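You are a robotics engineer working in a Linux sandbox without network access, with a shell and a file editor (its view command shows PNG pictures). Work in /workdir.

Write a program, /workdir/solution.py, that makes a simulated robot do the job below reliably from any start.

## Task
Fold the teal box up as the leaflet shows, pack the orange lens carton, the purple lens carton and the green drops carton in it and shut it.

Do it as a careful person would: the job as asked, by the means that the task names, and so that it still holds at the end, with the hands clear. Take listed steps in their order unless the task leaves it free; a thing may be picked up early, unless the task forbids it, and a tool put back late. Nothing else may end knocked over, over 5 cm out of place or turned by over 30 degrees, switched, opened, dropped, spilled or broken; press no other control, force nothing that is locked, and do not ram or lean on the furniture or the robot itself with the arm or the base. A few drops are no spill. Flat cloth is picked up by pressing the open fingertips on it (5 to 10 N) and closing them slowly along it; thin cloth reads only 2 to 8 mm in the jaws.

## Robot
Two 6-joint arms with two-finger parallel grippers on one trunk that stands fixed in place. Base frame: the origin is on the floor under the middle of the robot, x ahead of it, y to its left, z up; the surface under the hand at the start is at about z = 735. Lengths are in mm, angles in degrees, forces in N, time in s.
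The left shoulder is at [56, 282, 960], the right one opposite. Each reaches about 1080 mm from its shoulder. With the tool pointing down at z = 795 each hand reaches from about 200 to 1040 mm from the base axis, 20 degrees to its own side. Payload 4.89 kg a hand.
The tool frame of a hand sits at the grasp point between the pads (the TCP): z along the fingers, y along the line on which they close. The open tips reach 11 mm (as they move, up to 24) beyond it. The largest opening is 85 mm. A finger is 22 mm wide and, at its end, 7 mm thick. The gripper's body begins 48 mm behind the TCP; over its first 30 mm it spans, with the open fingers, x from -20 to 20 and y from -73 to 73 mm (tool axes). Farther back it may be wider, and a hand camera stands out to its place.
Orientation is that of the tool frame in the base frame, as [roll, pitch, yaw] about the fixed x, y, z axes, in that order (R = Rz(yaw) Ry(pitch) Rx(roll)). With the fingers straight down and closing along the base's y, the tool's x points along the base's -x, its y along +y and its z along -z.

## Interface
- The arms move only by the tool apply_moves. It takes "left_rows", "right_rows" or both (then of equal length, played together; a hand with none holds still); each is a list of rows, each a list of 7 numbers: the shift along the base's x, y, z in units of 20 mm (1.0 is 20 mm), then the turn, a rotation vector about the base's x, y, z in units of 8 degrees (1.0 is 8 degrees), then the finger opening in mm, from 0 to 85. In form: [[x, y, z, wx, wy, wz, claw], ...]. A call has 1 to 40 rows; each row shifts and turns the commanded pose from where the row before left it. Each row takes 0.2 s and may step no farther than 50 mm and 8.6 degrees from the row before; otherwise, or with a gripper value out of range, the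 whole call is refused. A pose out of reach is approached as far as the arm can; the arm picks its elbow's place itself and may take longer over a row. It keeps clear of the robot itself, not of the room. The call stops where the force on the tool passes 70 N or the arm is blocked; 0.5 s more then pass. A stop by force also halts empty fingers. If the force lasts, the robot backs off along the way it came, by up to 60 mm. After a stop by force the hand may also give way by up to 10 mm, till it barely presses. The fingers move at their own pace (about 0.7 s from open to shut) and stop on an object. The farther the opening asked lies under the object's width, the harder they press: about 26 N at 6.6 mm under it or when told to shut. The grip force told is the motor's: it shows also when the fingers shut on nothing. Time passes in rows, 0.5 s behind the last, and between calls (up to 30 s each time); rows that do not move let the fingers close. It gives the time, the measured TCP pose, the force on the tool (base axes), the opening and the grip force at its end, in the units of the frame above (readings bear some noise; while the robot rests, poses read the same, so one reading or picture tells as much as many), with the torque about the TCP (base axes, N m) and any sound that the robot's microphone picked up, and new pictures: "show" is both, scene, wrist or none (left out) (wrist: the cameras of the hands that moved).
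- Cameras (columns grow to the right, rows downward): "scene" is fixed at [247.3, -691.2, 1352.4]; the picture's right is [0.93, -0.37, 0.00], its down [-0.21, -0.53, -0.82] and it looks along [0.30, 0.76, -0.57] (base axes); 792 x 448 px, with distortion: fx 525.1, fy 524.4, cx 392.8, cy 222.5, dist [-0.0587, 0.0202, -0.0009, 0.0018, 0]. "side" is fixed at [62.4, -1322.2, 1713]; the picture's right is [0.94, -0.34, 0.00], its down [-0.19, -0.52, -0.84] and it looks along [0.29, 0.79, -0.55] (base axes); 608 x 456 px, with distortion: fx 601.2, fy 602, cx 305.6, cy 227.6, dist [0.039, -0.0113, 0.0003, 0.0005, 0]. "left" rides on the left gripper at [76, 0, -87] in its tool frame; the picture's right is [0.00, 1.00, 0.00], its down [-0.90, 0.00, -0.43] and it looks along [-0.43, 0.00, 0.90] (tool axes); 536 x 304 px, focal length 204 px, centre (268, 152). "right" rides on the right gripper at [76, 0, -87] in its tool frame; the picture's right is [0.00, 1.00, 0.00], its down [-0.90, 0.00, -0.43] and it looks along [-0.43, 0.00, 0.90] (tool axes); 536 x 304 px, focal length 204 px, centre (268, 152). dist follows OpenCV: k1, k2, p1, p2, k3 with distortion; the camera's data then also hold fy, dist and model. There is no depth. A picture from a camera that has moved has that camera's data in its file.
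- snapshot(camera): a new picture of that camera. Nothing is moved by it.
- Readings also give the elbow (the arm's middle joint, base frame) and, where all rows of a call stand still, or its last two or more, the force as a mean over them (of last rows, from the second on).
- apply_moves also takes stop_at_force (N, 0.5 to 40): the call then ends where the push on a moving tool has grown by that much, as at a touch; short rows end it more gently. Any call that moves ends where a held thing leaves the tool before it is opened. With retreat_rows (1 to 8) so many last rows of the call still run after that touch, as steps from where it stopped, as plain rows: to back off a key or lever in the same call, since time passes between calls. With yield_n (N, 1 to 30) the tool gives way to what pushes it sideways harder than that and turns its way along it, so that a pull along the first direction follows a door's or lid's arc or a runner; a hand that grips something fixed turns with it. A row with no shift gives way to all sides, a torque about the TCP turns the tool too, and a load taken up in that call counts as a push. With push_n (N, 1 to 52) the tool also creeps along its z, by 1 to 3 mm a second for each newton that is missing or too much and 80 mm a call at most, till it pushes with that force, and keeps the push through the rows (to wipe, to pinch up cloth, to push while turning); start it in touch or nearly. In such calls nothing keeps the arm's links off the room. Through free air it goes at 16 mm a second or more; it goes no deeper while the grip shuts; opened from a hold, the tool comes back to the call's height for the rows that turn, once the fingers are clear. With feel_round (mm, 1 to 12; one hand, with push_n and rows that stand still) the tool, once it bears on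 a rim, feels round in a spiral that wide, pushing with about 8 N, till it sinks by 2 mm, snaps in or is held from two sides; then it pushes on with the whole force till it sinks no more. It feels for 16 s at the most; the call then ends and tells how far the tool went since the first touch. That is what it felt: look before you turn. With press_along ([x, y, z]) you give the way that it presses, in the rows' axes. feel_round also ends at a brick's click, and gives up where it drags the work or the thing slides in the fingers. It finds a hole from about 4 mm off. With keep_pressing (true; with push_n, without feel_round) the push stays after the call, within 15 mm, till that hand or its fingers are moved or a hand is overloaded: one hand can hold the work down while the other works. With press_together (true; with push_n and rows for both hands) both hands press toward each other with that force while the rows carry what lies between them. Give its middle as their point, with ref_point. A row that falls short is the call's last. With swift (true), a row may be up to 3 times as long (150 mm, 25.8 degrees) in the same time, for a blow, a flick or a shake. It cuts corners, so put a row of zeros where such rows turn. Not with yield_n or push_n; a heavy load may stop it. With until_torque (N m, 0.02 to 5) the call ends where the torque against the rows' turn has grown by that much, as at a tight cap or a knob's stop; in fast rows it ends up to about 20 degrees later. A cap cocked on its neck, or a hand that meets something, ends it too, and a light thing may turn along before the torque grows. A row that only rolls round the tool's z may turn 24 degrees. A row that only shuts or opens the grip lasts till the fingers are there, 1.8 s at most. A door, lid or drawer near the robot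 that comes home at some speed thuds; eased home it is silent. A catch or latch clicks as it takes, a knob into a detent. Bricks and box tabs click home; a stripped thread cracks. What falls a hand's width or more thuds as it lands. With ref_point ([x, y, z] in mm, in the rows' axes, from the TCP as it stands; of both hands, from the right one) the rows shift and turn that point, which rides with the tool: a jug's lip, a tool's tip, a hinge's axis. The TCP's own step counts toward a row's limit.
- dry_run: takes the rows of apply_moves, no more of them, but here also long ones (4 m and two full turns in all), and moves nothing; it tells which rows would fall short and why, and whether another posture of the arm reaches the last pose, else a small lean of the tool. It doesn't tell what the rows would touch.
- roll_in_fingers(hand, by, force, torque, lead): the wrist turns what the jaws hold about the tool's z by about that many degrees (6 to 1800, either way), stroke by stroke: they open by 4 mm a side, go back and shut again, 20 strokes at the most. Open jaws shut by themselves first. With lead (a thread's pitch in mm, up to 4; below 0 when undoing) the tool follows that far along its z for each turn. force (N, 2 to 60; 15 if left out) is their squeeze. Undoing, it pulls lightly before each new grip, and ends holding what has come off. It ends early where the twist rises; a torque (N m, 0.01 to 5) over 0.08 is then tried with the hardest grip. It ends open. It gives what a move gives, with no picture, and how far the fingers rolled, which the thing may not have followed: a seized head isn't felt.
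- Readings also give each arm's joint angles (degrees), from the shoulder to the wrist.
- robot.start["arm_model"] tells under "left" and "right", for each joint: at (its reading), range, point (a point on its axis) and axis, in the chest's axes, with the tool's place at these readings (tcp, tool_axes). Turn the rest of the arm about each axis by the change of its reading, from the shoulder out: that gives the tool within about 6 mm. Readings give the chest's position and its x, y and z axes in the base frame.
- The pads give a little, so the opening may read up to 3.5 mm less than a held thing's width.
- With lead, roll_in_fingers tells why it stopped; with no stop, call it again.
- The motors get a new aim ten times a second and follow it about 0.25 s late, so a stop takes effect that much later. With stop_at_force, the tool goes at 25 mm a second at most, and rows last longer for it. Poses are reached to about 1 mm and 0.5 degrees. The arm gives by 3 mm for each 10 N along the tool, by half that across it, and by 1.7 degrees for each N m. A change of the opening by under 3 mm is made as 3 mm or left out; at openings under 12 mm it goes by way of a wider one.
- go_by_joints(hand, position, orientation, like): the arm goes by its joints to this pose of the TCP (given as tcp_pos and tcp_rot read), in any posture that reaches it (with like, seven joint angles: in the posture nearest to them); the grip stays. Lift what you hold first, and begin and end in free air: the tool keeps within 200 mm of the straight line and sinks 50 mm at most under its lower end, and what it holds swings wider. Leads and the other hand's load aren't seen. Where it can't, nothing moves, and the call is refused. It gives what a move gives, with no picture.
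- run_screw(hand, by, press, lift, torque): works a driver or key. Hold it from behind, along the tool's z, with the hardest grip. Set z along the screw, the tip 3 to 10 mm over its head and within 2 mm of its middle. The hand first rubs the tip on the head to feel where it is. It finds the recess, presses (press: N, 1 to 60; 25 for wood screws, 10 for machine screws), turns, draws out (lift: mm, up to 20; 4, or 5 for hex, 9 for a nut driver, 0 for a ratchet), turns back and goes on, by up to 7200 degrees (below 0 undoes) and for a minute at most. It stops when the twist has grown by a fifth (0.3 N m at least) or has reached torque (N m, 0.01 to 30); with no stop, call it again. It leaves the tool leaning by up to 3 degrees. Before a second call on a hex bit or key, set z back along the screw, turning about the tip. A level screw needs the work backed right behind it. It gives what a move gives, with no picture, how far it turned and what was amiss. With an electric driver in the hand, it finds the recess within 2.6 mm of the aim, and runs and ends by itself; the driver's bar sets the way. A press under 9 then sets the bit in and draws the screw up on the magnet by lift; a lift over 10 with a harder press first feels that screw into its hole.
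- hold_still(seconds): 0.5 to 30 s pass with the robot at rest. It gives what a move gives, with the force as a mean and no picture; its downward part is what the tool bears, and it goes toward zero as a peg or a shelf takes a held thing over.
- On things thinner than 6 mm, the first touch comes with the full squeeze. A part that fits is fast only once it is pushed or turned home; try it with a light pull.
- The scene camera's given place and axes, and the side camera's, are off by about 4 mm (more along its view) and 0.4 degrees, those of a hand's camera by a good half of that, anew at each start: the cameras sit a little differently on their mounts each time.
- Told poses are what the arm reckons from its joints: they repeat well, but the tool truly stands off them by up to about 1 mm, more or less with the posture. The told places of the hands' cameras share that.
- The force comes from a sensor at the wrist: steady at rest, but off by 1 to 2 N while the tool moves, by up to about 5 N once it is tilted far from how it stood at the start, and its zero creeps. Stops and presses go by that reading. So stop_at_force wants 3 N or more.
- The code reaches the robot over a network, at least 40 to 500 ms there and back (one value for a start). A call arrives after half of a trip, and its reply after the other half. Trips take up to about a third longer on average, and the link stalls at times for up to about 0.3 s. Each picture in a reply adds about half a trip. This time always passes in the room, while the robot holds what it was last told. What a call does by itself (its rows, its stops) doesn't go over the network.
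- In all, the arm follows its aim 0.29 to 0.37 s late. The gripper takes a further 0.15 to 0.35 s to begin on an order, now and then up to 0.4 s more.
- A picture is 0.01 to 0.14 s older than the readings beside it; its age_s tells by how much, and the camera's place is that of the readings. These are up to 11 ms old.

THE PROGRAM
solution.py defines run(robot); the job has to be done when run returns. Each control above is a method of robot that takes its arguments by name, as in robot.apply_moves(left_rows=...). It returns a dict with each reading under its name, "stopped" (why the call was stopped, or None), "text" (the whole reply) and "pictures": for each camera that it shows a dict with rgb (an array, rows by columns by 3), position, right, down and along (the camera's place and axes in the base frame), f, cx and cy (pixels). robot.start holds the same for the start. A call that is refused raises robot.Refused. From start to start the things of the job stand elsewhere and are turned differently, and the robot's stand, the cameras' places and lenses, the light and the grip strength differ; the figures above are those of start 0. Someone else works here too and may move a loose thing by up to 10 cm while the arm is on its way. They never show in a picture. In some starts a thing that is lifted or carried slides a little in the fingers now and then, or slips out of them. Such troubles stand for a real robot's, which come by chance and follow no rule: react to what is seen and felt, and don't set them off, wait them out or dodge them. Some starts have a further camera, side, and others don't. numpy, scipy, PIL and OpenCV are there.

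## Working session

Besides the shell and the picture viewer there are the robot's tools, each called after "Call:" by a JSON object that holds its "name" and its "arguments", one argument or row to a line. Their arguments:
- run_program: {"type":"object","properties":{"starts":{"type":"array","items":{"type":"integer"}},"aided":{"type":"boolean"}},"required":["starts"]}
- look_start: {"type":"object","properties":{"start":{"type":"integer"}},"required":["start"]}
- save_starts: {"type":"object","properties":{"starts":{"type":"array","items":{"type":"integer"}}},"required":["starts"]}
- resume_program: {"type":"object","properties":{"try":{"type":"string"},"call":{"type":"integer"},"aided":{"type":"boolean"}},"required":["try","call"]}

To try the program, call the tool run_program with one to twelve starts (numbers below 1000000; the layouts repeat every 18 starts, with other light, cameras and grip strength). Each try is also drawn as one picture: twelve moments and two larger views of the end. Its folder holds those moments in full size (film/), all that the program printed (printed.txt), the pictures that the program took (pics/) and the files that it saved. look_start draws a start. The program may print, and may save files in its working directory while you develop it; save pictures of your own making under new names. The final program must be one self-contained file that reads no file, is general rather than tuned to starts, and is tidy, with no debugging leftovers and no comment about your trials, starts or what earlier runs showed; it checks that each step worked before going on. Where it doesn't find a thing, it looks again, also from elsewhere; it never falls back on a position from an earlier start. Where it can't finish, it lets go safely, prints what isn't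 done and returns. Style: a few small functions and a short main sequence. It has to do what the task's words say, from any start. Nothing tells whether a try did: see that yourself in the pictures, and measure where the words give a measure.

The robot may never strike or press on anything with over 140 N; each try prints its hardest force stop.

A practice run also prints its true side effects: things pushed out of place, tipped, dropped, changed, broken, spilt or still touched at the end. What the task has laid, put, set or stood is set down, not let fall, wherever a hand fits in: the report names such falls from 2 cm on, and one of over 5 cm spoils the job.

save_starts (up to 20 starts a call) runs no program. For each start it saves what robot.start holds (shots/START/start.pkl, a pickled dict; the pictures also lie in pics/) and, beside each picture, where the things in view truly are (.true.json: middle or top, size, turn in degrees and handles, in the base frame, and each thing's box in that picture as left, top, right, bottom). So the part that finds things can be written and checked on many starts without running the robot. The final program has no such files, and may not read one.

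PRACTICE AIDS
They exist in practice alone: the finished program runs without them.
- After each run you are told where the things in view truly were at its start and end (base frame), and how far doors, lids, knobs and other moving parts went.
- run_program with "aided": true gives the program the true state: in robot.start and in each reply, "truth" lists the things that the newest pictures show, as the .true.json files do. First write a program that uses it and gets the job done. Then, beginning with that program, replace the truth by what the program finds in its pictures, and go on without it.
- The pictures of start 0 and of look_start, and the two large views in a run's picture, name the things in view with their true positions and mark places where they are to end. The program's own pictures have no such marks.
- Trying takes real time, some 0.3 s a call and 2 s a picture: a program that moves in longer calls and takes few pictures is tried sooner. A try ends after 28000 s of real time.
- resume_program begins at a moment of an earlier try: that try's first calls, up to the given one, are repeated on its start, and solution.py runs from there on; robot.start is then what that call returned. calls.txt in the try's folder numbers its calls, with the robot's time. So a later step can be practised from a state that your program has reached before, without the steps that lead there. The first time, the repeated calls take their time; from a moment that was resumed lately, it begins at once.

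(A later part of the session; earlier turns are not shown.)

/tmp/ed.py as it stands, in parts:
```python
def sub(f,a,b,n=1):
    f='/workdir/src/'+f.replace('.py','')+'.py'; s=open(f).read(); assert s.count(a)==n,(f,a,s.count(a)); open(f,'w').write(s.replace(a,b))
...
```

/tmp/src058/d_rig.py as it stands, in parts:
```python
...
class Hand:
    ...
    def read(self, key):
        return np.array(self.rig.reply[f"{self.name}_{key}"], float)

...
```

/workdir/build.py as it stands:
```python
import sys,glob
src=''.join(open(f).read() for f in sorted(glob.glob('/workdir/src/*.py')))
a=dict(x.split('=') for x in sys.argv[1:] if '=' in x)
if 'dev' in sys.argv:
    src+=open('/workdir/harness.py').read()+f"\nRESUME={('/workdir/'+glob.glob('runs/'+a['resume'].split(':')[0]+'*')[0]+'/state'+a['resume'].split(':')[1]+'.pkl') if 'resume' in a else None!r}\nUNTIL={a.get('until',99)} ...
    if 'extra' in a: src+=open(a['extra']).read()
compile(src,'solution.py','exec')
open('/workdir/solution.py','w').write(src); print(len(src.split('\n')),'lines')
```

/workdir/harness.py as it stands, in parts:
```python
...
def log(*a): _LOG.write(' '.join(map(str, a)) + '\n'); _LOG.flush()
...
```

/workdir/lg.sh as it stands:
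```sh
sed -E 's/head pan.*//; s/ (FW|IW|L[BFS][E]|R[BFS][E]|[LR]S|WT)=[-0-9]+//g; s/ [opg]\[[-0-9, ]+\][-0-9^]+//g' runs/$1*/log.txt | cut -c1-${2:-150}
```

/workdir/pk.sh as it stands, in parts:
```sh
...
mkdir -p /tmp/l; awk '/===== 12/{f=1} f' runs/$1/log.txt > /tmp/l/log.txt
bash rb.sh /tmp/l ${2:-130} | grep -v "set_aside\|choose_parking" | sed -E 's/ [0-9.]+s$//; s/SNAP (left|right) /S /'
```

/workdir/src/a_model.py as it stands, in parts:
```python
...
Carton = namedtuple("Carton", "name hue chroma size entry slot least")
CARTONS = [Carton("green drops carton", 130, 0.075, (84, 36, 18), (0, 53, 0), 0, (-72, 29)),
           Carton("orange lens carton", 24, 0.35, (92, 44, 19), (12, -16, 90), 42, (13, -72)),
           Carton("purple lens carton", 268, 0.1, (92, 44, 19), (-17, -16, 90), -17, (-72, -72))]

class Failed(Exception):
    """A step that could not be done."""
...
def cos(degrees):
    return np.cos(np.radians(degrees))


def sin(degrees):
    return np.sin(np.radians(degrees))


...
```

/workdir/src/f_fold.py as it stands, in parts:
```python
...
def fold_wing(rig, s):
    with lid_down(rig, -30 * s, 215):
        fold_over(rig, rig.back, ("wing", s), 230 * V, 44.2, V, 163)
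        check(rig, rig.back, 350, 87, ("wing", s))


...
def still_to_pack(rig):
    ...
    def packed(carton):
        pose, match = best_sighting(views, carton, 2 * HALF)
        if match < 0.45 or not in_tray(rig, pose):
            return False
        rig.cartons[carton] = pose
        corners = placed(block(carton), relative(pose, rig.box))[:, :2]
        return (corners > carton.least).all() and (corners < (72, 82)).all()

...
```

```bash
cd /workdir && for s in 4 8 13 2; do echo "--- $s"; bash lg.sh 063_start$s/ 190 2>/dev/null | head -0; awk '/===== 13/{p=1} p' runs/063_start$s/log.txt | sed -E 's/head pan.*//; s/ (FW|IW|L[BFS][E]|R[BFS][E]|[LR]S|WT)=[-0-9]+//g; s/ [opg]\[[-0-9, ]+\][-0-9^]+//g' | cut -c1-170 | head -36; done
```

```text
--- 4
===== 13 shut the lid state 384
385 t1178 travel<locate:688 r[ -0.5 -54.1 152.2] F[-0.   0.2  0. ] g84.7 e0.5 
386 SNAP right [449.0, -105.0, 736.0] -1.0 BW=29 LLW=95
      fit_box [ 449.5 -106.4   -0.6] q0.75  2.5s
387 t1186 travel<pin:968 r[ -0.6 -73.7  70.9] F[ 1.7 -0.1  0.3] g0.0/22 e1.1 
388 t1188 touch<press_on:962 r[  0.3 -73.6  59.8] F[ 2.4 -0.3  1.2] g0.0/22 e9.9 TOUCH
389 t1190 press<press_on:964 r[  0.6 -73.9  57.7] F[-2.4 -0.1 25.1] g0.0/22 e2.5 
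390 t1194 travel<shut:1279 l[ -0.3 319.4  66.2] F[ 0.6 -1.5  3.2] g0.0/20 e0.8 
391 t1198 shut:1280 l[ -0.2  85.2 183.4] F[ 0.4 -0.8  3.1] g0.0/21 e0.9 
392 t1202 shut:1281 l[ 0.1 25.6 88.6] F[ 0.1 -0.3  6.4] g0.0/17 e2.6 
393 t1205 shut:1282 l[ 0.2 64.6 68.4] F[0.2 1.  6.6] g85.1 e2.3 
394 t1207 shut:1283 l[ 0.2 54.5 64.2] F[-0.   1.4  4.5] g86.5 e1.7 
395 t1208 lift_off<shut:1284 r[  0.9 -74.6  80.5] F[ 1.6 -4.5 -0.9] g0.0/22 e9.5 
396 t1210 shut:1285 r[  -0.7 -123.9   95.7] F[ 2.  -0.4 -0.4] g0.0/22 e1.5 
397 t1212 shut:1286 l[ 0.4 51.6 56.5] F[ 0.3 -0.7  3.7] g85.1 e1.5 
398 t1216 shut:1287 r[ -0.4 -64.8  80.2] F[ 1.2 -3.8  0.2] g0.0/22 e0.9 
399 t1218 shut:1289 l[ 0.8 49.4 47.8] F[ 0.1 -0.6  4.8] g85.1 e1.5 | r[ -1.  -70.7  64.9] F[ 2.  -0.2 -0.1] g0.0/22 e2.0 
400 t1220 shut:1290 r[  -0.6 -111.1   80. ] F[ 1.5  0.  -0.1] g0.0/22 e1.7 
401 t1222 shut:1291 l[ 1.4 48.2 47.9] F[-2.6  1.9 27.1] g85.6 e11.7 
402 t1224 shut:1293 l[  0.4  48.8 135.8] F[ 0.3 -0.4  1. ] g85.1 e0.7 
403 t1229 travel<rest:565 l[-16.4 630.9 260.7] F[-0.7 -0.2 -0.5] g85.1 e0.7 
404 t1232 travel<tell_state:700 r[-73.8   0.5 152.4] F[-0.1 -0.6 -0.4] g85.1 e0.6 
405 SNAP right [450.0, -105.0, 736.0] -1.0 BW=87 LLW=94 LID=82 LF=93 RLW=96
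      fit_box [ 456.1 -103.    -0.3] q0.43  3.5s
      fit_box [ 453.5 -104.6   -0.7] q0.56  3.3s
      fit_box [ 448.8 -107.    -0.7] q0.48  3.0s
      fit_box [ 446.  -110.7   -0.3] q0.54  2.8s
      fit_box [ 445.6 -114.    -1.2] q0.22  3.2s
      fit_box [ 457.7 -101.7    0.4] q0.31  3.1s
### Could not shut the lid: it is still ajar
406 t1253 travel<rest:565 l[-21.  629.3 259.3] F[-0.8  0.4 -0.5] g85.1 e0.8 
407 t1254 grip<withdraw:640 r[-77.9  -1.5 152.3] F[ 0.3 -0.8 -0.4] g85.1 e0.0 
408 t1256 withdraw:641 r[-78.3  -1.8 212.4] F[-0.1 -0.  -0.3] g85.1 e0.3 
409 t1260 travel<rest:565 r[  -8.3 -420.1  259.7] F[-0.1  0.1 -0.4] g85.1 e0.6 
410 t1261 survey:653 l[-20.4 629.4 354.7] F[-0.4  0.1 -0.9] g85.1 e0.6 | r[  -8.7 -419.7  353.9] F[-0.1 -0.1 -0.3] g85.1 e0.9 
411 t1264 survey:655 l[-18.9 356.6 341.7] F[-1.1  1.   0. ] g85.1 e1.2 | r[ -15.  -148.   340.7] F[-0.   0.1 -0.2] g85.1 e1.1 
--- 8
===== 13 shut the lid state 354
355 t1048 travel<locate:688 r[ -0.1 -54.1 153.1] F[-0.6  0.2 -0.1] g85.2 e0.5 
356 SNAP right [446.0, -19.0, 736.0] 0.0 BW=23 RLW=95
      fit_box [446.5 -19.   -0.5] q0.77  2.0s
357 t1056 travel<pin:968 r[  0.2 -74.8  69.2] F[2.7 0.3 0.9] g0.0/23 e1.4 
358 t1057 touch<press_on:962 r[ -0.3 -73.7  59.3] F[ 3.4 -0.1  1.5] g0.0/24 e9.4 TOUCH
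359 t1059 press<press_on:964 r[ -0.4 -73.5  57.9] F[-1.5 -0.  25.4] g0.0/23 e1.8 
360 t1063 travel<shut:1279 l[ -0.1 319.9  40.2] F[ 0.1 -1.5 -0.1] g0.0/24 e0.2 
361 t1068 shut:1280 l[  1.   85.1 183.1] F[ 0.2 -0.5  0.1] g0.0/24 e1.3 
362 t1072 shut:1281 l[ 0.7 26.8 88.1] F[-1.4  3.2  6.3] g0.0/19 e2.7 
363 t1075 shut:1282 l[ 1.2 64.4 68.2] F[1.  1.8 6.1] g85.2 e2.3 
364 t1077 shut:1283 l[ 1.1 54.8 63.9] F[2.9 1.9 2.6] g86.4 e2.1 
365 t1078 lift_off<shut:1284 r[ -0.5 -74.4  80. ] F[ 3.3 -3.3  0.2] g0.0/23 e9.5 
366 t1080 shut:1285 r[   0.1 -123.8   94.9] F[2.8 0.1 0.4] g0.0/23 e1.2 
367 t1082 shut:1286 l[ 1.2 51.  56.7] F[ 0.3 -0.8  1.2] g85.2 e1.4 
368 t1086 shut:1287 r[  0.4 -64.   79.2] F[ 2.6 -2.9  0.7] g0.0/24 e0.6 
369 t1088 shut:1289 l[ 1.5 49.2 48.4] F[-1.1 -1.1  1.9] g85.2 e2.0 | r[  0.2 -71.6  63.9] F[2.7 0.6 1.1] g0.0/23 e0.5 
370 t1090 shut:1290 r[   0.1 -111.1   78.9] F[2.7 0.6 0.4] g0.0/23 e0.8 
371 t1093 shut:1291 l[ 1.7 48.8 47.3] F[-7.   2.4 28.6] g85.6 e11.1 
372 t1095 shut:1293 l[  0.4  49.  135.2] F[ 0.  -0.9 -0.2] g85.2 e1.1 
373 t1099 travel<rest:565 l[-10.8 543.4 260.1] F[-0.8 -0.7  0.5] g85.2 e0.7 
374 t1102 travel<tell_state:700 r[-73.9  -0.5 152.7] F[ 0.  -0.7  0. ] g85.2 e0.5 
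375 SNAP right [446.0, -19.0, 736.0] -1.0 BW=87 LLW=94 LID=82 LF=93 RLW=95
      fit_box [451.1 -16.3  -0.5] q0.58  3.6s
      fit_box [449.9 -17.8  -0.4] q0.71  3.1s
      fit_box [445.4 -20.1  -0.5] q0.57  3.1s
      fit_box [441.7 -23.9  -0.3] q0.62  2.7s
      fit_box [438.6 -27.   -0.8] q0.13  2.1s
      fit_box [452.2 -14.3  -0.3] q0.47  3.3s
### Could not shut the lid: it is still ajar
376 t1123 travel<rest:565 l[-14.2 543.  260.1] F[-1.1 -0.2  0.7] g85.2 e0.5 
377 t1125 grip<withdraw:640 r[-77.3  -1.5 152.8] F[ 0.1 -0.7 -0.5] g85.2 e0.0 
378 t1126 withdraw:641 r[-77.4  -1.6 212.9] F[ 0.1  0.5 -0.8] g85.2 e0.4 
379 t1131 travel<rest:565 r[  -6.1 -506.4  259.5] F[-0.7  0.1 -0.4] g85.2 e1.0 
380 t1132 survey:653 l[-14.4 542.3 354.8] F[-0.1  0.2  0.9] g85.2 e0.8 | r[  -6.7 -506.   354.9] F[-0.1 -0.1 -0.8] g85.2 e0.8 
381 t1135 survey:655 l[-14.4 270.  340.8] F[-0.8  0.2  0.8] g85.2 e0.8 | r[ -10.8 -234.4  340.8] F[-0.2 -0.2 -0.6] g85.2 e0.6 
--- 13
===== 13 shut the lid state 353
354 t1018 travel<locate:688 r[ -0.  -53.8 153.1] F[-0.4  0.8  0.4] g85.2 e0.6 
355 SNAP right [480.0, -25.0, 736.0] 0.0 BW=25 RLW=95
      fit_box [481.1 -26.2  -0.1] q0.74  1.3s
356 t1025 travel<pin:968 r[  0.7 -74.2  69.7] F[ 0.3 -0.9  1.2] g0.0/31 e0.9 
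357 t1026 touch<press_on:962 r[  0.2 -73.2  59.5] F[ 0.4 -0.7  2. ] g0.0/31 e9.4 TOUCH
358 t1028 press<press_on:964 r[  0.1 -73.   57.3] F[-4.3 -0.3 26.1] g0.0/31 e2.5 
359 t1032 travel<shut:1279 l[  0.1 319.4  42.9] F[-1.5 -0.4  1.4] g0.0/31 e0.6 
360 t1036 shut:1280 l[  0.4  84.3 183.1] F[-1.2 -0.   1.2] g0.0/31 e0.4 
361 t1040 shut:1281 l[-0.  25.3 89.2] F[-2.8  2.2  8.6] g0.0/28 e3.1 
362 t1043 shut:1282 l[ 0.8 63.8 68.9] F[-1.2  1.4  5.5] g85.2 e2.4 
363 t1045 shut:1283 l[ 0.7 54.2 64. ] F[-0.7  2.3  3.4] g85.5 e1.9 
364 t1046 lift_off<shut:1284 r[ -0.1 -74.4  79.3] F[ 0.4 -3.9  0. ] g0.0/31 e10.2 
365 t1048 shut:1285 r[   0.6 -124.4   95.2] F[-0.4 -0.9  0.9] g0.0/32 e0.8 
366 t1050 shut:1286 l[ 0.6 50.  57.1] F[-1.4  0.2  1.6] g85.2 e0.8 
367 t1054 shut:1287 r[  0.2 -64.   80.3] F[ 0.2 -4.   1.1] g0.0/31 e0.8 
368 t1056 shut:1289 l[ 1.1 48.6 49.4] F[-0.3  2.2  4.7] g85.2 e2.2 | r[  0.5 -71.2  64.2] F[-0.4 -2.4  1. ] g0.0/31 e1.0 
369 t1058 shut:1290 r[  -0.1 -111.2   79.2] F[-0.5 -0.6  0.6] g0.0/31 e0.9 
370 t1060 shut:1291 l[ 1.3 48.1 47.7] F[-6.3  0.9 28.4] g85.5 e11.6 
371 t1062 shut:1293 l[  0.9  48.9 136. ] F[-0.9 -0.1 -0.3] g85.2 e1.1 
372 t1066 travel<rest:565 l[-41.  551.  259.7] F[-0.7 -0.6 -0.2] g85.2 e0.7 
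373 t1070 travel<tell_state:700 r[-73.3  -0.2 152.7] F[-0.   0.1  0.9] g85.2 e0.7 
374 SNAP right [481.0, -26.0, 736.0] 0.0 BW=87 LLW=95 LID=82 LF=93 RLW=95
      fit_box [485.3 -25.2  -0.2] q0.55  3.0s
      fit_box [484.2 -26.6  -0.2] q0.61  2.6s
      fit_box [479.3 -29.1  -0.1] q0.55  3.8s
      fit_box [475.8 -32.9   0. ] q0.61  2.4s
      fit_box [473.4 -35.5  -0.5] q0.25  2.5s
      fit_box [487.2 -23.2  -0.1] q0.40  2.7s
### Could not shut the lid: it is still ajar
375 t1089 travel<rest:565 l[-46.3 551.8 259.6] F[-0.2 -0.4 -0.3] g85.2 e0.6 
376 t1090 grip<withdraw:640 r[-76.4   0.1 152.7] F[-0.2 -0.1  1.2] g85.2 e0.0 
377 t1092 withdraw:641 r[-76.8   0.2 212.7] F[-0.4  0.6  0.7] g85.2 e0.5 
378 t1096 travel<rest:565 r[ -41.7 -498.3  259.9] F[-0.3  0.6  0.9] g85.2 e0.6 
379 t1097 survey:653 l[-46.7 551.3 355.5] F[ 0.3 -0.1 -0.3] g85.2 e1.1 | r[ -42.  -498.1  354.1] F[-0.1  0.3  0.8] g85.2 e0.6 
380 t1100 survey:655 l[-48.3 278.9 341.1] F[-0.7 -0.   0.2] g85.2 e1.1 | r[ -45.6 -225.   340.5] F[-0.5  0.6  0.5] g85.2 e0.7 
--- 2
===== 13 shut the lid state 353
354 t986 travel<locate:688 r[ -1.1 -53.5 153. ] F[0.5 0.5 1.6] g84.8 e1.4 
355 SNAP right [467.0, -22.0, 736.0] 0.0 BW=24 LLW=95
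      fit_box [466.8 -22.    0.3] q0.83  1.4s
356 t993 travel<pin:968 r[  0.8 -73.8  69.9] F[-1.4  2.1  1.9] g0.0/28 e0.9 
357 t995 touch<press_on:962 r[  1.1 -73.4  59.3] F[-1.3  2.5  4. ] g0.0/28 e9.3 TOUCH
358 t996 press<press_on:964 r[  0.9 -73.1  57.3] F[-2.9  1.7 24.3] g0.0/28 e2.2 
359 t1000 travel<shut:1279 l[  0.4 320.5  45. ] F[ 2.4 -0.9 -1. ] g0.0/27 e0.9 
360 t1004 shut:1280 l[ -0.2  83.4 182.8] F[ 1.  -0.5 -1.3] g0.0/28 e0.9 
361 t1008 shut:1281 l[ 0.2 25.4 88.6] F[0.2 2.9 7.2] g0.0/25 e2.6 
362 t1011 shut:1282 l[ 0.1 63.3 68.4] F[1.4 1.8 5.5] g85.7 e1.4 
363 t1013 shut:1283 l[ 0.2 53.6 63.2] F[1.4 2.7 2.3] g86.4 e0.6 
364 t1014 lift_off<shut:1284 r[  0.8 -74.4  79.8] F[-1.  -1.7  1.3] g0.0/28 e9.6 
365 t1016 shut:1285 r[  -0.3 -123.6   95.6] F[-1.5  2.3  1.6] g0.0/28 e1.6 
366 t1017 shut:1286 l[ 0.1 49.9 56.6] F[1.1 0.6 1. ] g85.2 e0.4 
367 t1022 shut:1287 r[  0.7 -64.2  79.9] F[-1.9 -1.8  1.7] g0.0/28 e0.8 
368 t1024 shut:1289 l[ 0.2 48.5 47.9] F[2.5 1.3 3. ] g85.2 e0.6 | r[  0.2 -71.   63.6] F[-1.7 -0.1  1.6] g0.0/28 e1.0 
369 t1025 shut:1290 r[  -0.3 -111.1   79.6] F[-1.7  2.3  2.3] g0.0/28 e1.3 
370 t1028 shut:1291 l[ 0.2 48.4 35.3] F[1.1 0.9 1.3] g85.2 e0.6 
371 t1029 shut:1293 l[  0.1  48.6 135.5] F[ 0.7  0.7 -0.6] g85.2 e0.5 
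372 t1034 travel<rest:565 l[-23.  546.8 259.9] F[ 0.4 -0.4  0.1] g85.2 e0.7 
373 t1036 travel<tell_state:700 r[-73.7  -0.  152.4] F[ 0.7 -0.   1. ] g85.2 e0.4 
374 SNAP right [468.0, -21.0, 736.0] 0.0 BW=88 LLW=94 LID=93 LF=87 RLW=94
      fit_box [466.8 -20.8   0.2] q0.65  2.7s
      fit_box [466.7 -21.    0.2] q0.56  1.7s
      fit_box [465.5 -22.7   0.2] q0.49  2.2s
      fit_box [461.  -26.9   0.7] q0.47  1.4s
      fit_box [466.9 -21.5   0.1] q0.49  1.6s
      fit_box [467.  -21.5   0.1] q0.52  1.5s
===== 14 take the hands away state 374
375 t1051 travel<stand_clear:1302 l[114.4 314.2 319.8] F[0.2 1.4 0. ] g85.2 e0.5 
376 t1054 travel<stand_clear:1302 r[ 112.7 -273.2  320.1] F[0.1 0.5 1.1] g85.2 e0.4 
===== end 376
377 SNAP scene [468.0, -21.0, 736.0] 0.0 BW=88 LID=93 LF=87 RLW=94
### done
```

View /workdir/runs/063_start8/film.png

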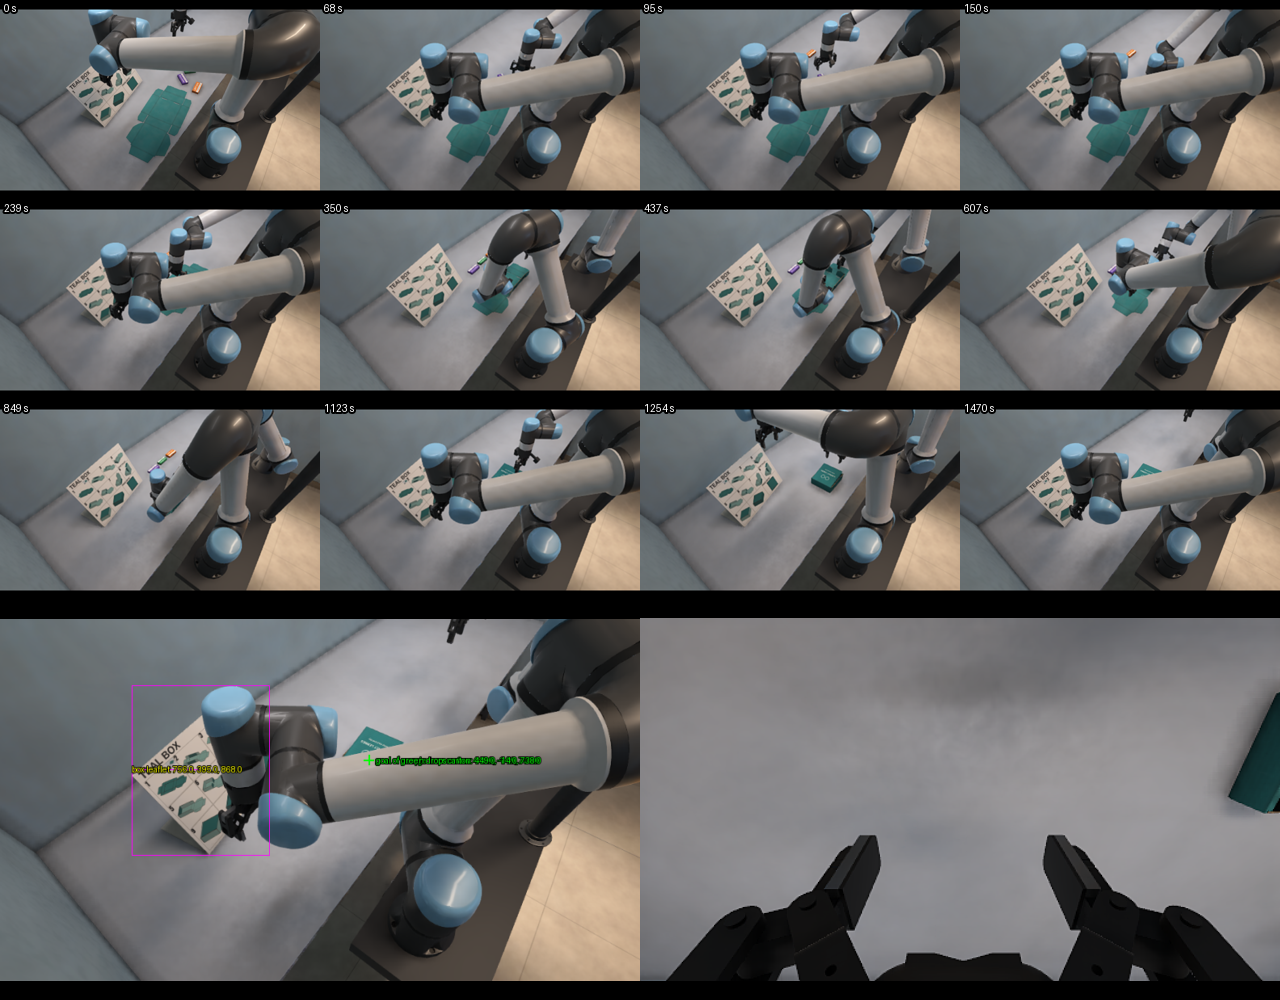

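```bash
cd /workdir && cat > /tmp/cmp.py <<'E'
import re,glob,sys,numpy as np
for d in sorted(sum([glob.glob(f'runs/{p}*') for p in sys.argv[1:]],[])):
    try: L=open(d+'/log.txt').read().split('\n')
    except: continue
    i=[k for k,l in enumerate(L) if 'shut the lid state' in l]
    if not i: continue
    info={}
    for l in L[:i[0]+3]:
        if 'SNAP' in l:
            m=re.search(r'SNAP \w+ \[([-\d.]+), ([-\d.]+), [\d.]+\] ([-\d.]+)',l)
            if m: box=[float(x) for x in m.groups()]
            for n,v in re.findall(r'(LLW|RLW|BW|LF)=(\d+)',l): info[n]=v
            for n,x,y,z,yaw in re.findall(r' ([opg])\[(-?\d+), (-?\d+), (\d+)\](-?\d+)',l):
                a=np.radians(box[2]);dx,dy=float(x)-box[0],float(y)-box[1]
                info[n]=(round(dx*np.cos(a)+dy*np.sin(a),1),round(-dx*np.sin(a)+dy*np.cos(a),1),int((float(yaw)-box[2]+45)%90-45))
    print(d[5:],{k:info[k] for k in sorted(info)},'FAIL' if any('shut the lid:' in l for l in L) else 'ok')
E
python3 /tmp/cmp.py 05 06 | sed 's/np.float64//g' | cut -c1-220
```

```text
050_start37 {'BW': '37', 'LF': '55', 'LLW': '94', 'RLW': '90', 'g': ((-0.3), (50.2), 0), 'o': ((44.0), (-16.5), -1), 'p': ((-16.1), (-18.8), 0)} ok
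050_start43 {'BW': '39', 'LF': '54', 'LLW': '94', 'RLW': '90', 'g': ((-0.1), (53.0), 0), 'o': ((42.7), (-17.7), -1), 'p': ((-17.3), (-17.7), 0)} ok
050_start45 {'BW': '38', 'LF': '54', 'LLW': '94', 'RLW': '91', 'g': ((-1.0), (51.0), 0), 'o': ((42.0), (-18.0), -2), 'p': ((-17.0), (-18.0), 0)} ok
050_start46 {'BW': '38', 'LF': '54', 'LLW': '95', 'RLW': '90', 'g': ((0.0), (53.0), 0), 'o': ((45.0), (-18.0), -1), 'p': ((-18.0), (-18.0), 0)} ok
057_start67 {'BW': '39', 'LF': '53', 'LLW': '94', 'RLW': '90', 'g': ((1.0), (53.0), 0), 'o': ((42.0), (-20.0), -1), 'p': ((-18.0), (-20.0), 0)} ok
058_start11 {'BW': '38', 'LF': '54', 'LLW': '95', 'RLW': '90', 'g': ((0.0), (52.0), -1), 'o': ((45.0), (-18.0), -2), 'p': ((-17.0), (-17.0), -1)} ok
058_start14 {'BW': '38', 'LF': '55', 'LLW': '95', 'RLW': '90', 'g': ((-0.8), (52.0), 0), 'o': ((42.7), (-18.5), -2), 'p': ((-17.4), (-16.6), 0)} ok
058_start16 {'BW': '38', 'LF': '53', 'LLW': '94', 'RLW': '90', 'g': ((-1.3), (52.1), 0), 'o': ((42.1), (-18.2), -2), 'p': ((-17.9), (-17.1), 0)} ok
058_start3 {'BW': '36', 'LF': '53', 'LLW': '95', 'RLW': '90', 'g': ((-0.1), (54.0), 0), 'o': ((42.7), (-17.7), -1), 'p': ((-17.3), (-16.7), 0)} ok
058_start5 {'BW': '38', 'LF': '54', 'LLW': '95', 'RLW': '90', 'g': ((1.1), (51.0), 0), 'o': ((42.3), (-18.3), -2), 'p': ((-17.7), (-18.3), 0)} ok
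058_start7 {'BW': '37', 'LF': '57', 'LLW': '95', 'RLW': '90', 'g': ((-2.0), (53.0), 0), 'o': ((42.0), (-19.0), -1), 'p': ((-18.0), (-17.0), 0)} ok
058_start9 {'BW': '36', 'LF': '55', 'LLW': '94', 'RLW': '90', 'g': ((-0.4), (52.2), -1), 'o': ((41.7), (-20.0), -2), 'p': ((-18.3), (-17.8), -1)} ok
062_start5 {'BW': '24', 'LF': '55', 'LLW': '94', 'RLW': '94', 'g': ((-1.0), (53.0), -1), 'o': ((42.0), (-19.0), -2), 'p': ((-18.0), (-17.0), -1)} ok
063_start13 {'BW': '25', 'LF': '53', 'LLW': '95', 'RLW': '95', 'g': ((-1.0), (52.0), 0), 'o': ((46.0), (-18.0), -1), 'p': ((-16.0), (-17.0), 0)} FAIL
063_start17 {'BW': '36', 'LF': '55', 'LLW': '94', 'RLW': '94', 'g': ((0.9), (52.0), 0), 'o': ((44.7), (-17.8), -1), 'p': ((-17.3), (-15.7), -1)} ok
063_start2 {'BW': '24', 'LF': '56', 'LLW': '95', 'RLW': '95', 'g': ((-1.0), (53.0), 0), 'o': ((43.0), (-18.0), -1), 'p': ((-17.0), (-16.0), 1)} ok
063_start3 {'BW': '23', 'LF': '54', 'LLW': '95', 'RLW': '95', 'g': ((-2.0), (54.0), 0), 'o': ((43.0), (-17.0), -1), 'p': ((-17.0), (-17.0), 0)} ok
063_start4 {'BW': '29', 'LF': '56', 'LLW': '95', 'RLW': '96', 'g': ((0.1), (52.0), 0), 'o': ((45.3), (-17.2), -1), 'p': ((-16.7), (-17.3), 0)} FAIL
063_start8 {'BW': '23', 'LF': '56', 'LLW': '95', 'RLW': '95', 'g': ((0.0), (53.0), -1), 'o': ((45.0), (-17.0), -2), 'p': ((-17.0), (-16.0), -1)} FAIL
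```

```bash
cd /workdir && for s in 063_start8 063_start13 063_start2 058_start11; do echo "-- $s"; awk '/===== 12/{p=1} /===== 13/{p=0} p' runs/$s/log.txt | grep -E 'put_in|SNAP|carry' | sed -E 's/head pan.*//; s/ (FW|IW|L[BFS][E]|R[BFS][E]|[LR]S|WT|BW|LF|LLW|RLW)=[-0-9]+//g' | cut -c1-150 | awk '/put_in/{q=1} q' | head -16; done
```

```text
-- 063_start8
327 t980 travel<put_in:1238 r[-28.8 -15.8  40.3] F[ 0.   0.  -0.6] g0.0/22 e0.4 
328 t986 put_in:1239 r[  5.7 -15.6  70.2] F[-0.   0.2 -1. ] g0.0/23 e0.9 
331 SNAP right [445.0, -19.0, 736.0] 0.0 o[489, -36, 747]-92 p[705, 34, 744]90 g[446, 34, 747]-1
333 SNAP right [445.0, -19.0, 736.0] 0.0 o[489, -36, 747]-92 p[705, 34, 744]90 g[446, 34, 747]-1
335 SNAP right [445.0, -19.0, 736.0] 0.0 o[489, -36, 747]-92 p[705, 34, 744]90 g[446, 34, 747]-1
338 SNAP right [445.0, -19.0, 736.0] 0.0 o[489, -36, 747]-92 p[705, 34, 744]90 g[446, 34, 747]-1
342 t1019 travel<carry:805 r[-16.4 -16.7  75. ] F[ 0.  -0.3 -0.4] g43.6/8 e1.1 
343 SNAP right [445.0, -19.0, 736.0] 0.0 o[489, -36, 747]-92 p[430, -38, 815]89 g[446, 34, 747]-1
344 t1021 carry:809 r[-17.3 -13.5  75.7] F[ 0.5 -0.5 -0.8] g43.6/8 e0.9 
345 t1025 touch<carry:810 r[-16.9 -13.6   7.5] F[-0.   0.7  0.3] g43.6/8 e1.6 TOUCH
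346 t1027 grip<carry:815 r[-16.9 -13.6   8.5] F[-0.6  0.1 -0.5] g49.2 e0.0 
347 t1028 carry:816 r[-16.9 -13.9  78.3] F[-0.3  0.2 -1. ] g49.2 e0.4 
350 SNAP right [446.0, -19.0, 736.0] 0.0 o[491, -36, 747]-92 p[429, -35, 747]89 g[446, 34, 747]-1
352 SNAP right [446.0, -19.0, 736.0] 0.0 o[491, -36, 747]-92 p[429, -35, 747]89 g[446, 34, 747]-1
354 SNAP right [446.0, -19.0, 736.0] 0.0 o[491, -36, 747]-92 p[429, -35, 747]89 g[446, 34, 747]-1
-- 063_start13
326 t951 travel<put_in:1238 r[-28.7 -16.2  39.5] F[-0.1  0.3  1.4] g0.0/32 e0.7 
327 t957 put_in:1239 r[  4.4 -15.2  69.8] F[0.1 0.4 0.2] g0.0/31 e1.0 
330 SNAP right [480.0, -25.0, 736.0] 0.0 o[523, -43, 747]89 p[570, -392, 744]-89 g[479, 27, 747]-180
332 SNAP right [480.0, -25.0, 736.0] 0.0 o[523, -43, 747]89 p[570, -392, 744]-89 g[479, 27, 747]-180
334 SNAP right [480.0, -25.0, 736.0] 0.0 o[523, -43, 747]89 p[570, -392, 744]-89 g[479, 27, 747]-180
337 SNAP right [480.0, -25.0, 736.0] 0.0 o[523, -43, 747]89 p[570, -392, 744]-89 g[479, 27, 747]-180
341 t992 travel<carry:805 r[-18.1 -15.8  75.7] F[-0.1  0.4  0.3] g43.2/14 e1.2 
342 SNAP right [480.0, -25.0, 736.0] 0.0 o[523, -43, 747]89 p[463, -43, 816]90 g[479, 27, 747]-180
343 t994 carry:809 r[-17.  -15.2  75.3] F[-0.5  0.4  0.5] g43.2/15 e0.3 
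344 t998 touch<carry:810 r[-16.6 -14.9   6.9] F[-0.   0.5  1.5] g43.2/14 e0.9 TOUCH
345 t1000 grip<carry:815 r[-16.6 -14.9   7.8] F[-0.4  0.6  1.1] g48.8 e0.0 
346 t1002 carry:816 r[-17.2 -15.   77.2] F[-0.1  0.8  0.4] g48.8 e0.9 
349 SNAP right [480.0, -25.0, 736.0] 0.0 o[526, -43, 747]89 p[464, -42, 747]90 g[479, 27, 747]-180
351 SNAP right [480.0, -25.0, 736.0] 0.0 o[526, -43, 747]89 p[464, -42, 747]90 g[479, 27, 747]-180
353 SNAP right [480.0, -25.0, 736.0] 0.0 o[526, -43, 747]89 p[464, -42, 747]90 g[479, 27, 747]-180
-- 063_start2
326 t921 travel<put_in:1238 r[-28.9 -16.2  40.1] F[0.  0.4 2. ] g0.0/27 e0.1 
327 t927 put_in:1239 r[  5.  -16.2  70.1] F[-0.4  0.4  1.3] g0.0/27 e0.2 
330 SNAP right [467.0, -22.0, 736.0] 0.0 o[509, -40, 747]89 p[440, -508, 744]90 g[466, 31, 747]0
332 SNAP right [467.0, -22.0, 736.0] 0.0 o[509, -40, 747]89 p[440, -508, 744]90 g[466, 31, 747]0
334 SNAP right [467.0, -22.0, 736.0] 0.0 o[509, -40, 747]89 p[440, -508, 744]90 g[466, 31, 747]0
337 SNAP right [467.0, -22.0, 736.0] 0.0 o[509, -40, 747]89 p[440, -508, 744]90 g[466, 31, 747]0
341 t962 travel<carry:805 r[-18.5 -17.5  74.8] F[0.  0.3 1.2] g43.5/11 e2.2 
342 SNAP right [467.0, -22.0, 736.0] 0.0 o[509, -40, 747]89 p[449, -38, 815]-90 g[466, 31, 747]0
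343 t963 carry:809 r[-17.  -17.5  75.8] F[0.  0.6 1.4] g43.5/10 e0.8 
344 t967 touch<carry:810 r[-16.5 -16.9   7.7] F[0.4 0.4 2.1] g43.5/10 e1.7 TOUCH
345 t969 grip<carry:815 r[-16.6 -16.9   8.6] F[0.2 0.4 1.1] g48.8 e0.1 
346 t970 carry:816 r[-16.4 -17.1  78.8] F[-0.1  0.2  0.9] g48.8 e0.4 
349 SNAP right [467.0, -22.0, 736.0] 0.0 o[510, -40, 747]89 p[450, -38, 747]-89 g[466, 31, 747]0
351 SNAP right [467.0, -22.0, 736.0] 0.0 o[510, -40, 747]89 p[450, -38, 747]-89 g[466, 31, 747]0
353 SNAP right [467.0, -22.0, 736.0] 0.0 o[510, -40, 747]89 p[450, -38, 747]-89 g[466, 31, 747]0
-- 058_start11
365 t1065 travel<put_in:1163 r[-29.2 -16.   40.6] F[ 0.  -0.4  0.7] g0.0/23 e0.6 
366 t1070 put_in:1164 r[  4.6 -15.9  69.4] F[ 0.3 -0.7 -1.3] g0.0/24 e0.8 
369 SNAP right [503.0, -30.0, 736.0] 0.0 o[545, -48, 747]-92 p[765, -229, 744]-90 g[503, 22, 747]179
371 SNAP right [503.0, -30.0, 736.0] 0.0 o[545, -48, 747]-92 p[765, -229, 744]-90 g[503, 22, 747]179
373 SNAP right [503.0, -30.0, 736.0] 0.0 o[545, -48, 747]-92 p[765, -229, 744]-90 g[503, 22, 747]179
376 SNAP right [503.0, -30.0, 736.0] 0.0 o[545, -48, 747]-92 p[765, -229, 744]-90 g[503, 22, 747]179
380 t1100 travel<carry:790 r[-16.7 -15.7  75.5] F[ 0.  -0.3 -0.3] g48.1 e0.8 
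381 SNAP right [503.0, -30.0, 736.0] 0.0 o[545, -48, 747]-92 p[631, -112, 744]-91^180 g[503, 22, 747]179
388 SNAP left [503.0, -30.0, 736.0] 0.0 o[545, -48, 747]-92 p[631, -112, 744]-91^180 g[503, 22, 747]179
389 SNAP right [503.0, -30.0, 736.0] 0.0 o[545, -48, 747]-92 p[631, -112, 744]-91^180 g[503, 22, 747]179
391 SNAP left [503.0, -30.0, 736.0] 0.0 o[545, -48, 747]-92 p[631, -112, 744]-91^180 g[503, 22, 747]179
392 SNAP right [503.0, -30.0, 736.0] 0.0 o[545, -48, 747]-92 p[631, -112, 744]-91^180 g[503, 22, 747]179
395 SNAP right [503.0, -30.0, 736.0] 0.0 o[545, -48, 747]-92 p[631, -112, 744]-91^180 g[503, 22, 747]179
397 SNAP right [503.0, -30.0, 736.0] 0.0 o[545, -48, 747]-92 p[631, -112, 744]-91^180 g[503, 22, 747]179
399 SNAP right [503.0, -30.0, 736.0] 0.0 o[545, -48, 747]-92 p[631, -112, 744]-91^180 g[503, 22, 747]179
411 SNAP right 
```

```bash
cd /workdir && for s in 17 3 4 8 13 2; do echo "-- $s"; awk '/===== 8 /{p=1} /===== 12/{p=0} p' runs/063_start$s/log.txt | grep -E 'fit_box.*=|SNAP|###' | sed -E 's/head pan.*//; s/ (FW|IW|L[BFS][E]|R[BFS][E]|[LR]S|WT)=[-0-9]+//g; s/ [opg]\[[-0-9, ]+\][-0-9^]+//g; s/, 736.0//; s/ [0-9.]+s$//; s/^ +fit_box//; s/^[0-9]+ SNAP [a-z]+ //' | paste - - | cut -c1-150; done
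```

```text
-- 17
[702.0, 72.0, 738.0] -179.0	 [ 701.9   72.6 -179. ] q1.00 back=-0.4 flap=-0.4
[702.0, 73.0] -179.0	 [ 702.2   71.4 -179. ] q1.00 flap=1.7
[702.0, 73.0, 737.0] -179.0 LF=27	 [ 702.5   71.7 -179. ] q0.98 flap=28.1
[702.0, 73.0] -179.0 LF=27	 [ 702.1   72.3 -179. ] q0.99 back=-0.2 flap=28.0
[703.0, 72.0] -179.0 BW=39	 [ 703.7   73.  -179.3] q0.74 back=40.5
[704.0, 58.0, 781.0] -179.0 BW=33	 [ 704.3   70.1 -179.1] q0.98 floor=30.4 flap=1.3
[704.0, 58.0, 781.0] -179.0 BW=33 LF=2 RLW=94	 [ 704.9   70.4 -179. ] q0.99 ('wing', 1)=96.1
[704.0, 58.0, 781.0] -179.0 BW=33 LF=2 RLW=94	 [ 704.2   69.9 -178.9] q0.95 floor=27.3 flap=3.2
[704.0, 58.0, 781.0] -179.0 BW=33 LLW=95 LF=2 RLW=94	 [ 704.6   69.3 -178.8] q0.95 ('wing', -1)=96.2
[705.0, 57.0, 781.0] -179.0 BW=33 LLW=94 LF=2 RLW=94	 [ 705.3   68.9 -178.9] q0.96 floor=30.5 flap=4.0
[706.0, 57.0, 781.0] -179.0 BW=33 LLW=94 LF=55 RLW=94	 [ 706.    68.6 -179. ] q0.92 flap=57.5
-- 3
[414.0, -37.0, 738.0] 1.0	 [414.7 -36.3   0.8] q0.91 back=0.1 flap=-0.9
[414.0, -38.0] 1.0	 [414.5 -36.3   0.7] q0.97 flap=1.8
[415.0, -38.0, 737.0] 1.0 LF=26	 [414.6 -36.2   0.8] q0.96 flap=26.6
[415.0, -38.0] 1.0 LF=26	 [414.6 -36.    0.8] q0.95 back=0.3 flap=26.5
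[416.0, -37.0] 1.0 BW=40	 [415.8 -36.7   0.8] q0.74 back=41.8
[416.0, -23.0, 771.0] 0.0 BW=25	 [415.5 -29.5  -0.2] q0.95 floor=21.2 flap=1.8
[417.0, -23.0, 771.0] 0.0 BW=25 LF=2 RLW=95	 [415.7 -29.4  -0.2] q0.94 ('wing', 1)=97.5
[417.0, -25.0, 767.0] 0.0 BW=22 LF=2 RLW=95	 [416.6 -29.2   0. ] q0.97 floor=17.5 flap=2.7
[417.0, -24.0, 767.0] 0.0 BW=22 LLW=95 LF=2 RLW=95	 [417.5 -28.6  -0. ] q0.99 ('wing', -1)=96.9
[417.0, -24.0, 768.0] 0.0 BW=22 LLW=95 LF=2 RLW=95	 [417.1 -27.8  -0.1] q0.99 floor=19.0 flap=5.7
[418.0, -24.0, 768.0] 0.0 BW=22 LLW=95 LF=54 RLW=95	 [418.2 -27.3   0. ] q0.95 flap=56.7
-- 4
[445.0, -107.0, 738.0] -1.0	 [ 445.3 -106.3   -0.6] q0.87 back=0.1 flap=-0.4
[445.0, -107.0] -1.0	 [ 445.4 -106.1   -0.7] q0.96 flap=1.7
[445.0, -107.0, 737.0] -1.0 LF=26	 [ 445.6 -105.9   -0.6] q0.96 flap=26.0
[446.0, -107.0] -1.0 LF=26	 [ 445.9 -105.3   -0.6] q0.99 back=0.3 flap=25.9
[447.0, -106.0] -1.0 BW=40	 [ 448.2 -106.8   -0.6] q0.72 back=42.2
[448.0, -94.0, 777.0] 0.0 BW=30	 [ 447.3 -104.3   -0.6] q0.98 floor=21.4 flap=2.0
[448.0, -94.0, 777.0] 0.0 BW=30 LF=2 RLW=96	 [ 447.2 -104.    -0.6] q0.96 ('wing', 1)=98.4
[448.0, -95.0, 775.0] 0.0 BW=28 LF=2 RLW=96	 [ 448.4 -103.8   -0.4] q0.98 floor=22.2 flap=4.1
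[448.0, -95.0, 775.0] -1.0 BW=28 LLW=95 LF=2 RLW=96	 [ 448.9 -103.5   -0.5] q0.98 ('wing', -1)=97.1
[449.0, -94.0, 776.0] -1.0 BW=29 LLW=95 LF=2 RLW=96	 [ 448.8 -102.9   -0.6] q0.97 floor=22.0 flap=6.4
[449.0, -94.0, 776.0] -1.0 BW=29 LLW=95 LF=56 RLW=96	 [ 448.5 -101.5   -0.7] q0.97 flap=59.2
-- 8
[443.0, -25.0, 738.0] 0.0	 [443.9 -24.3   0.1] q0.94 back=-0.1 flap=-0.3
[443.0, -26.0] 0.0	 [444.  -23.7   0.1] q0.97 flap=1.9
[443.0, -26.0, 737.0] 0.0 LF=26	 [444.3 -23.8   0.1] q0.97 flap=27.7
[443.0, -26.0] 0.0 LF=26	 [444.  -24.1   0.1] q0.99 back=0.1 flap=27.3
[444.0, -25.0] 1.0 BW=40	 [444.7 -24.3   0.6] q0.73 back=43.1
[444.0, -11.0, 772.0] 0.0 BW=26	 [445.  -17.6  -0.5] q0.99 floor=21.6 flap=2.5
[444.0, -11.0, 772.0] 0.0 BW=26 LF=2 RLW=95	 [444.6 -17.5  -0.6] q0.97 ('wing', 1)=96.8
[444.0, -13.0, 767.0] 0.0 BW=22 LF=2 RLW=95	 [446.  -17.4  -0.4] q0.97 floor=19.3 flap=3.2
[445.0, -13.0, 767.0] -1.0 BW=22 LLW=95 LF=2 RLW=95	 [446.4 -17.   -0.5] q0.97 ('wing', -1)=96.6
[445.0, -12.0, 769.0] -1.0 BW=23 LLW=95 LF=2 RLW=95	 [446.1 -16.3  -0.5] q0.96 floor=20.7 flap=6.4
[445.0, -12.0, 769.0] 0.0 BW=23 LLW=95 LF=56 RLW=95	 [446.7 -15.6  -0.5] q0.98 flap=58.3
-- 13
[477.0, -29.0, 737.0] 0.0	 [477.6 -28.6   0.2] q1.00 back=0.0 flap=0.8
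[477.0, -29.0] 0.0	 [478.1 -28.6   0.2] q0.98 flap=1.8
[478.0, -29.0, 737.0] 0.0 LF=26	 [478.3 -28.8   0.3] q0.99 flap=27.4
[478.0, -29.0] 0.0 LF=26	 [478.4 -28.7   0.2] q0.99 back=0.1 flap=27.2
[479.0, -28.0] 1.0 BW=39	 [479.7 -29.3   0.4] q0.73 back=40.5
[479.0, -15.0, 775.0] 0.0 BW=28	 [478.9 -24.5  -0.1] q0.99 floor=23.4 flap=2.7
[479.0, -16.0, 774.0] 0.0 BW=27 LF=2 RLW=95	 [479.  -24.3  -0.1] q0.96 ('wing', 1)=96.8
[479.0, -18.0, 769.0] 0.0 BW=23 LF=2 RLW=95	 [479.9 -24.3   0.1] q0.99 floor=22.5 flap=3.2
[479.0, -18.0, 769.0] 0.0 BW=23 LLW=95 LF=2 RLW=95	 [480.3 -23.7  -0. ] q0.99 ('wing', -1)=97.0
[480.0, -17.0, 771.0] 0.0 BW=24 LLW=95 LF=2 RLW=95	 [480.1 -23.1  -0.1] q0.98 floor=22.5 flap=5.8
[480.0, -17.0, 771.0] 0.0 BW=24 LLW=95 LF=53 RLW=95	 [480.  -23.   -0.1] q0.97 flap=55.6
-- 2
[464.0, -26.0, 737.0] 1.0	 [462.6 -25.7   0.5] q0.98 back=-0.0 flap=0.2
[464.0, -26.0] 1.0	 [462.5 -25.7   0.4] q0.98 flap=1.2
[464.0, -26.0, 737.0] 1.0 LF=26	 [462.8 -25.6   0.5] q0.98 flap=26.9
[464.0, -26.0] 1.0 LF=26	 [462.8 -25.9   0.5] q0.95 back=0.2 flap=26.7
[466.0, -25.0] 1.0 BW=40	 [465.  -25.5   0.8] q0.73 back=41.3
[466.0, -13.0, 774.0] 0.0 BW=27	 [464.3 -21.9   0. ] q0.98 floor=23.0 flap=1.6
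[466.0, -13.0, 773.0] 0.0 BW=27 LF=2 RLW=95	 [463.9 -21.9  -0. ] q0.97 ('wing', 1)=97.0
[466.0, -15.0, 769.0] 0.0 BW=23 LF=2 RLW=95	 [465.1 -22.1   0.2] q0.94 floor=20.8 flap=1.9
[467.0, -15.0, 768.0] 0.0 BW=23 LLW=95 LF=2 RLW=95	 [465.7 -21.3   0.2] q0.98 ('wing', -1)=96.5
[467.0, -14.0, 770.0] 0.0 BW=24 LLW=95 LF=2 RLW=95	 [465.9 -21.    0.1] q0.97 floor=20.9 flap=4.9
[467.0, -14.0, 770.0] 0.0 BW=24 LLW=95 LF=56 RLW=95	 [465.8 -20.1   0.1] q0.98 flap=57.4
```

```bash
cd /workdir && python3 - <<'E'
exec(open('/workdir/ed.py').read())
sub('f_fold','''230 * V, 44.2, V, 163)
        check(rig, rig.back, 350, 87, ("wing", s))''','''230 * V, 44.2, V, 158)
        check(rig, rig.back, 350, 89, ("wing", s))''')
sub('f_fold','(corners < (72, 82)).all()','(corners < (70, 82)).all()')
sub('a_model','(0, 53, 0), 0, (-72, 29))','(0, 53, 0), 0, (-68, 29))')
sub('a_model','(-17, -16, 90), -17, (-72, -72))','(-19, -16, 90), -19, (-68, -72))')
E
cat ed.py; grep -n '=====' runs/063_start8/log.txt | tr '\n' ' '; cat > dev6.py <<'E'

# forced one-off failures
_seen = set()
def _once(key):
    if key in _seen: return False
    _seen.add(key); return True
_check, _confirm = check, confirm
def check(rig, hand, v, least, *hinges):
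    _check(rig, hand, v, least, *hinges)
    who = sys._getframe(1).f_code.co_name
    if who in ('raise_back', 'fold_wing', 'fold_flap', 'lift_lid') and _once(who): raise Failed('forced ' + who)
def confirm(rig, hand, v, *hinges):
    _confirm(rig, hand, v, *hinges)
    if 'floor' in hinges and _once('confirm'): raise Failed('forced confirm')
LIMIT = 2500
E
```

```text
def sub(f,a,b,n=1):
    f='/workdir/src/'+f.replace('.py','')+'.py'; s=open(f).read(); assert s.count(a)==n,(f,a,s.count(a)); open(f,'w').write(s.replace(a,b))
def fn(f,name,new):
    "replace a top-level function"
    import re
    f='/workdir/src/'+f.replace('.py','')+'.py'; s=open(f).read(); a=s.index('def '+name+'(')
    m=re.search(r'\n\n\n(?=\S)',s[a:]); b=a+m.start()+1 if m else len(s)
    open(f,'w').write(s[:a]+new.strip('\n')+'\n'+s[b:])
1:===== 0 make room for the box state 0 101:===== 1 fold up one side state 82 121:===== 2 fold up the other side state 99 142:===== 3 fold in the front ears state 117 165:===== 4 lift the front wall state 138 182:===== 5 roll the front wall over and lock it state 152 202:===== 6 press the tabs right home state 168 211:===== 7 fold in the back ears state 175 233:===== 8 raise the back wall state 195 272:===== 9 fold one wing of the lid state 228 295:===== 10 fold the other wing of the lid state 248 318:===== 11 fold the lid's flap state 268 341:===== 12 pack the cartons state 288 440:===== 13 shut the lid state 354 
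```

```bash
cd /workdir && python3 build.py dev resume=063_start8:195 extra=dev6.py
```

```text
1445 lines
```

Call:
{"name": "resume_program", "arguments": {
  "try": "063_start8",
  "call": 195,
  "aided": true
}}

```text
start 8: the program ran to its end; ended at 883 s after 91 calls; force stops 0; side effects: none; picture: runs/064_start8/film.png
truly, at the start (base frame, mm): teal box middle [421.0, 273.0, 736.0], turned 11.0 degrees; orange lens carton middle [353.0, 0.0, 744.0], turned -80.0 degrees; teal box inside top [420.0, 274.0, 738.0], turned 11.0 degrees; purple lens carton middle [476.0, -10.0, 744.0], turned -34.0 degrees; green drops carton middle [481.0, -116.0, 744.0], turned 47.0 degrees; box leaflet middle [756.0, 395.0, 868.0], turned -80.0 degrees; teal box right back ear middle [501.0, 398.0, 736.0], turned to 0.0 degrees (shut 90.0, open 0.0); teal box right lid wing middle [469.0, 501.0, 736.0], turned to 0.0 degrees (shut 90.0, open 0.0); teal box right side middle [522.0, 293.0, 736.0], turned to -0.0 degrees (shut 90.0, open 0.0); teal box back wall middle [399.0, 379.0, 736.0], turned to -0.0 degrees (shut 90.0, open 0.0); teal box lid middle [379.0, 480.0, 736.0], turned to 0.0 degrees (shut 90.0, open 0.0); teal box inner wall middle [454.0, 108.0, 736.0], turned to -0.0 degrees (shut 90.0, open 0.0); teal box wall top middle [448.0, 137.0, 736.0], turned to -0.0 degrees (shut 90.0, open 0.0); teal box lid flap middle [360.0, 576.0, 736.0], turned to 0.0 degrees (shut 90.0, open 0.0); teal box right front ear middle [543.0, 187.0, 736.0], turned to -0.0 degrees (shut 90.0, open 0.0); teal box front wall middle [442.0, 167.0, 736.0], turned to -0.0 degrees (shut 90.0, open 0.0)
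truly, at the end (base frame, mm): teal box middle [444.0, -25.0, 736.0], turned 1.0 degrees; orange lens carton middle [715.0, -206.0, 744.0], turned -90.0 degrees; teal box inside top [444.0, -23.0, 738.0], turned 1.0 degrees; purple lens carton middle [705.0, 34.0, 744.0], turned 90.0 degrees; green drops carton middle [715.0, -86.0, 744.0], turned 91.0 degrees; teal box lid flap middle [442.0, 233.0, 882.0], turned to 0.9 degrees (shut 90.0, open 0.0); box leaflet middle [756.0, 395.0, 868.0], turned -80.0 degrees; teal box lid middle [443.0, 157.0, 819.0], turned to -0.2 degrees (shut 90.0, open 0.0); teal box right lid wing middle [535.0, 160.0, 821.0], turned to 0.4 degrees (shut 90.0, open 0.0); teal box left lid wing middle [350.0, 158.0, 821.0], turned to 0.4 degrees (shut 90.0, open 0.0)
truly, parts that move: teal box right back ear turns from 90 (shut) to 0 (open) degrees: 0 at the start, -21.8 to 150.6 on the way, 88.2 at the end; teal box right lid wing turns from 90 (shut) to 0 (open) degrees: 0 at the start, 0 to 0.4 on the way, 0.4 at the end; teal box right side turns from 90 (shut) to 0 (open) degrees: -0 at the start, -0 to 144.2 on the way, 89.6 at the end; teal box back wall turns from 90 (shut) to 0 (open) degrees: -0 at the start, -1.5 to 90.5 on the way, 39.6 at the end; teal box lid turns from 90 (shut) to 0 (open) degrees: 0 at the start, -0.6 to 1.1 on the way, -0.2 at the end; teal box inner wall turns from 90 (shut) to 0 (open) degrees: -0 at the start, -0 to 124 on the way, 86.4 at the end; teal box wall top turns from 90 (shut) to 0 (open) degrees: -0 at the start, -0 to 94.3 on the way, 92.8 at the end; teal box lid flap turns from 90 (shut) to 0 (open) degrees: 0 at the start, -10.4 to 40.8 on the way, 0.9 at the end
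Could not raise the back wall: forced lift_lid
Could not raise the back wall: forced raise_back
Could not raise the back wall: the box was not where it had been seen
Could not raise the back wall: the box was not where it had been seen
Could not raise the back wall: the box was not where it had been seen
Not done: raise the back wall
```

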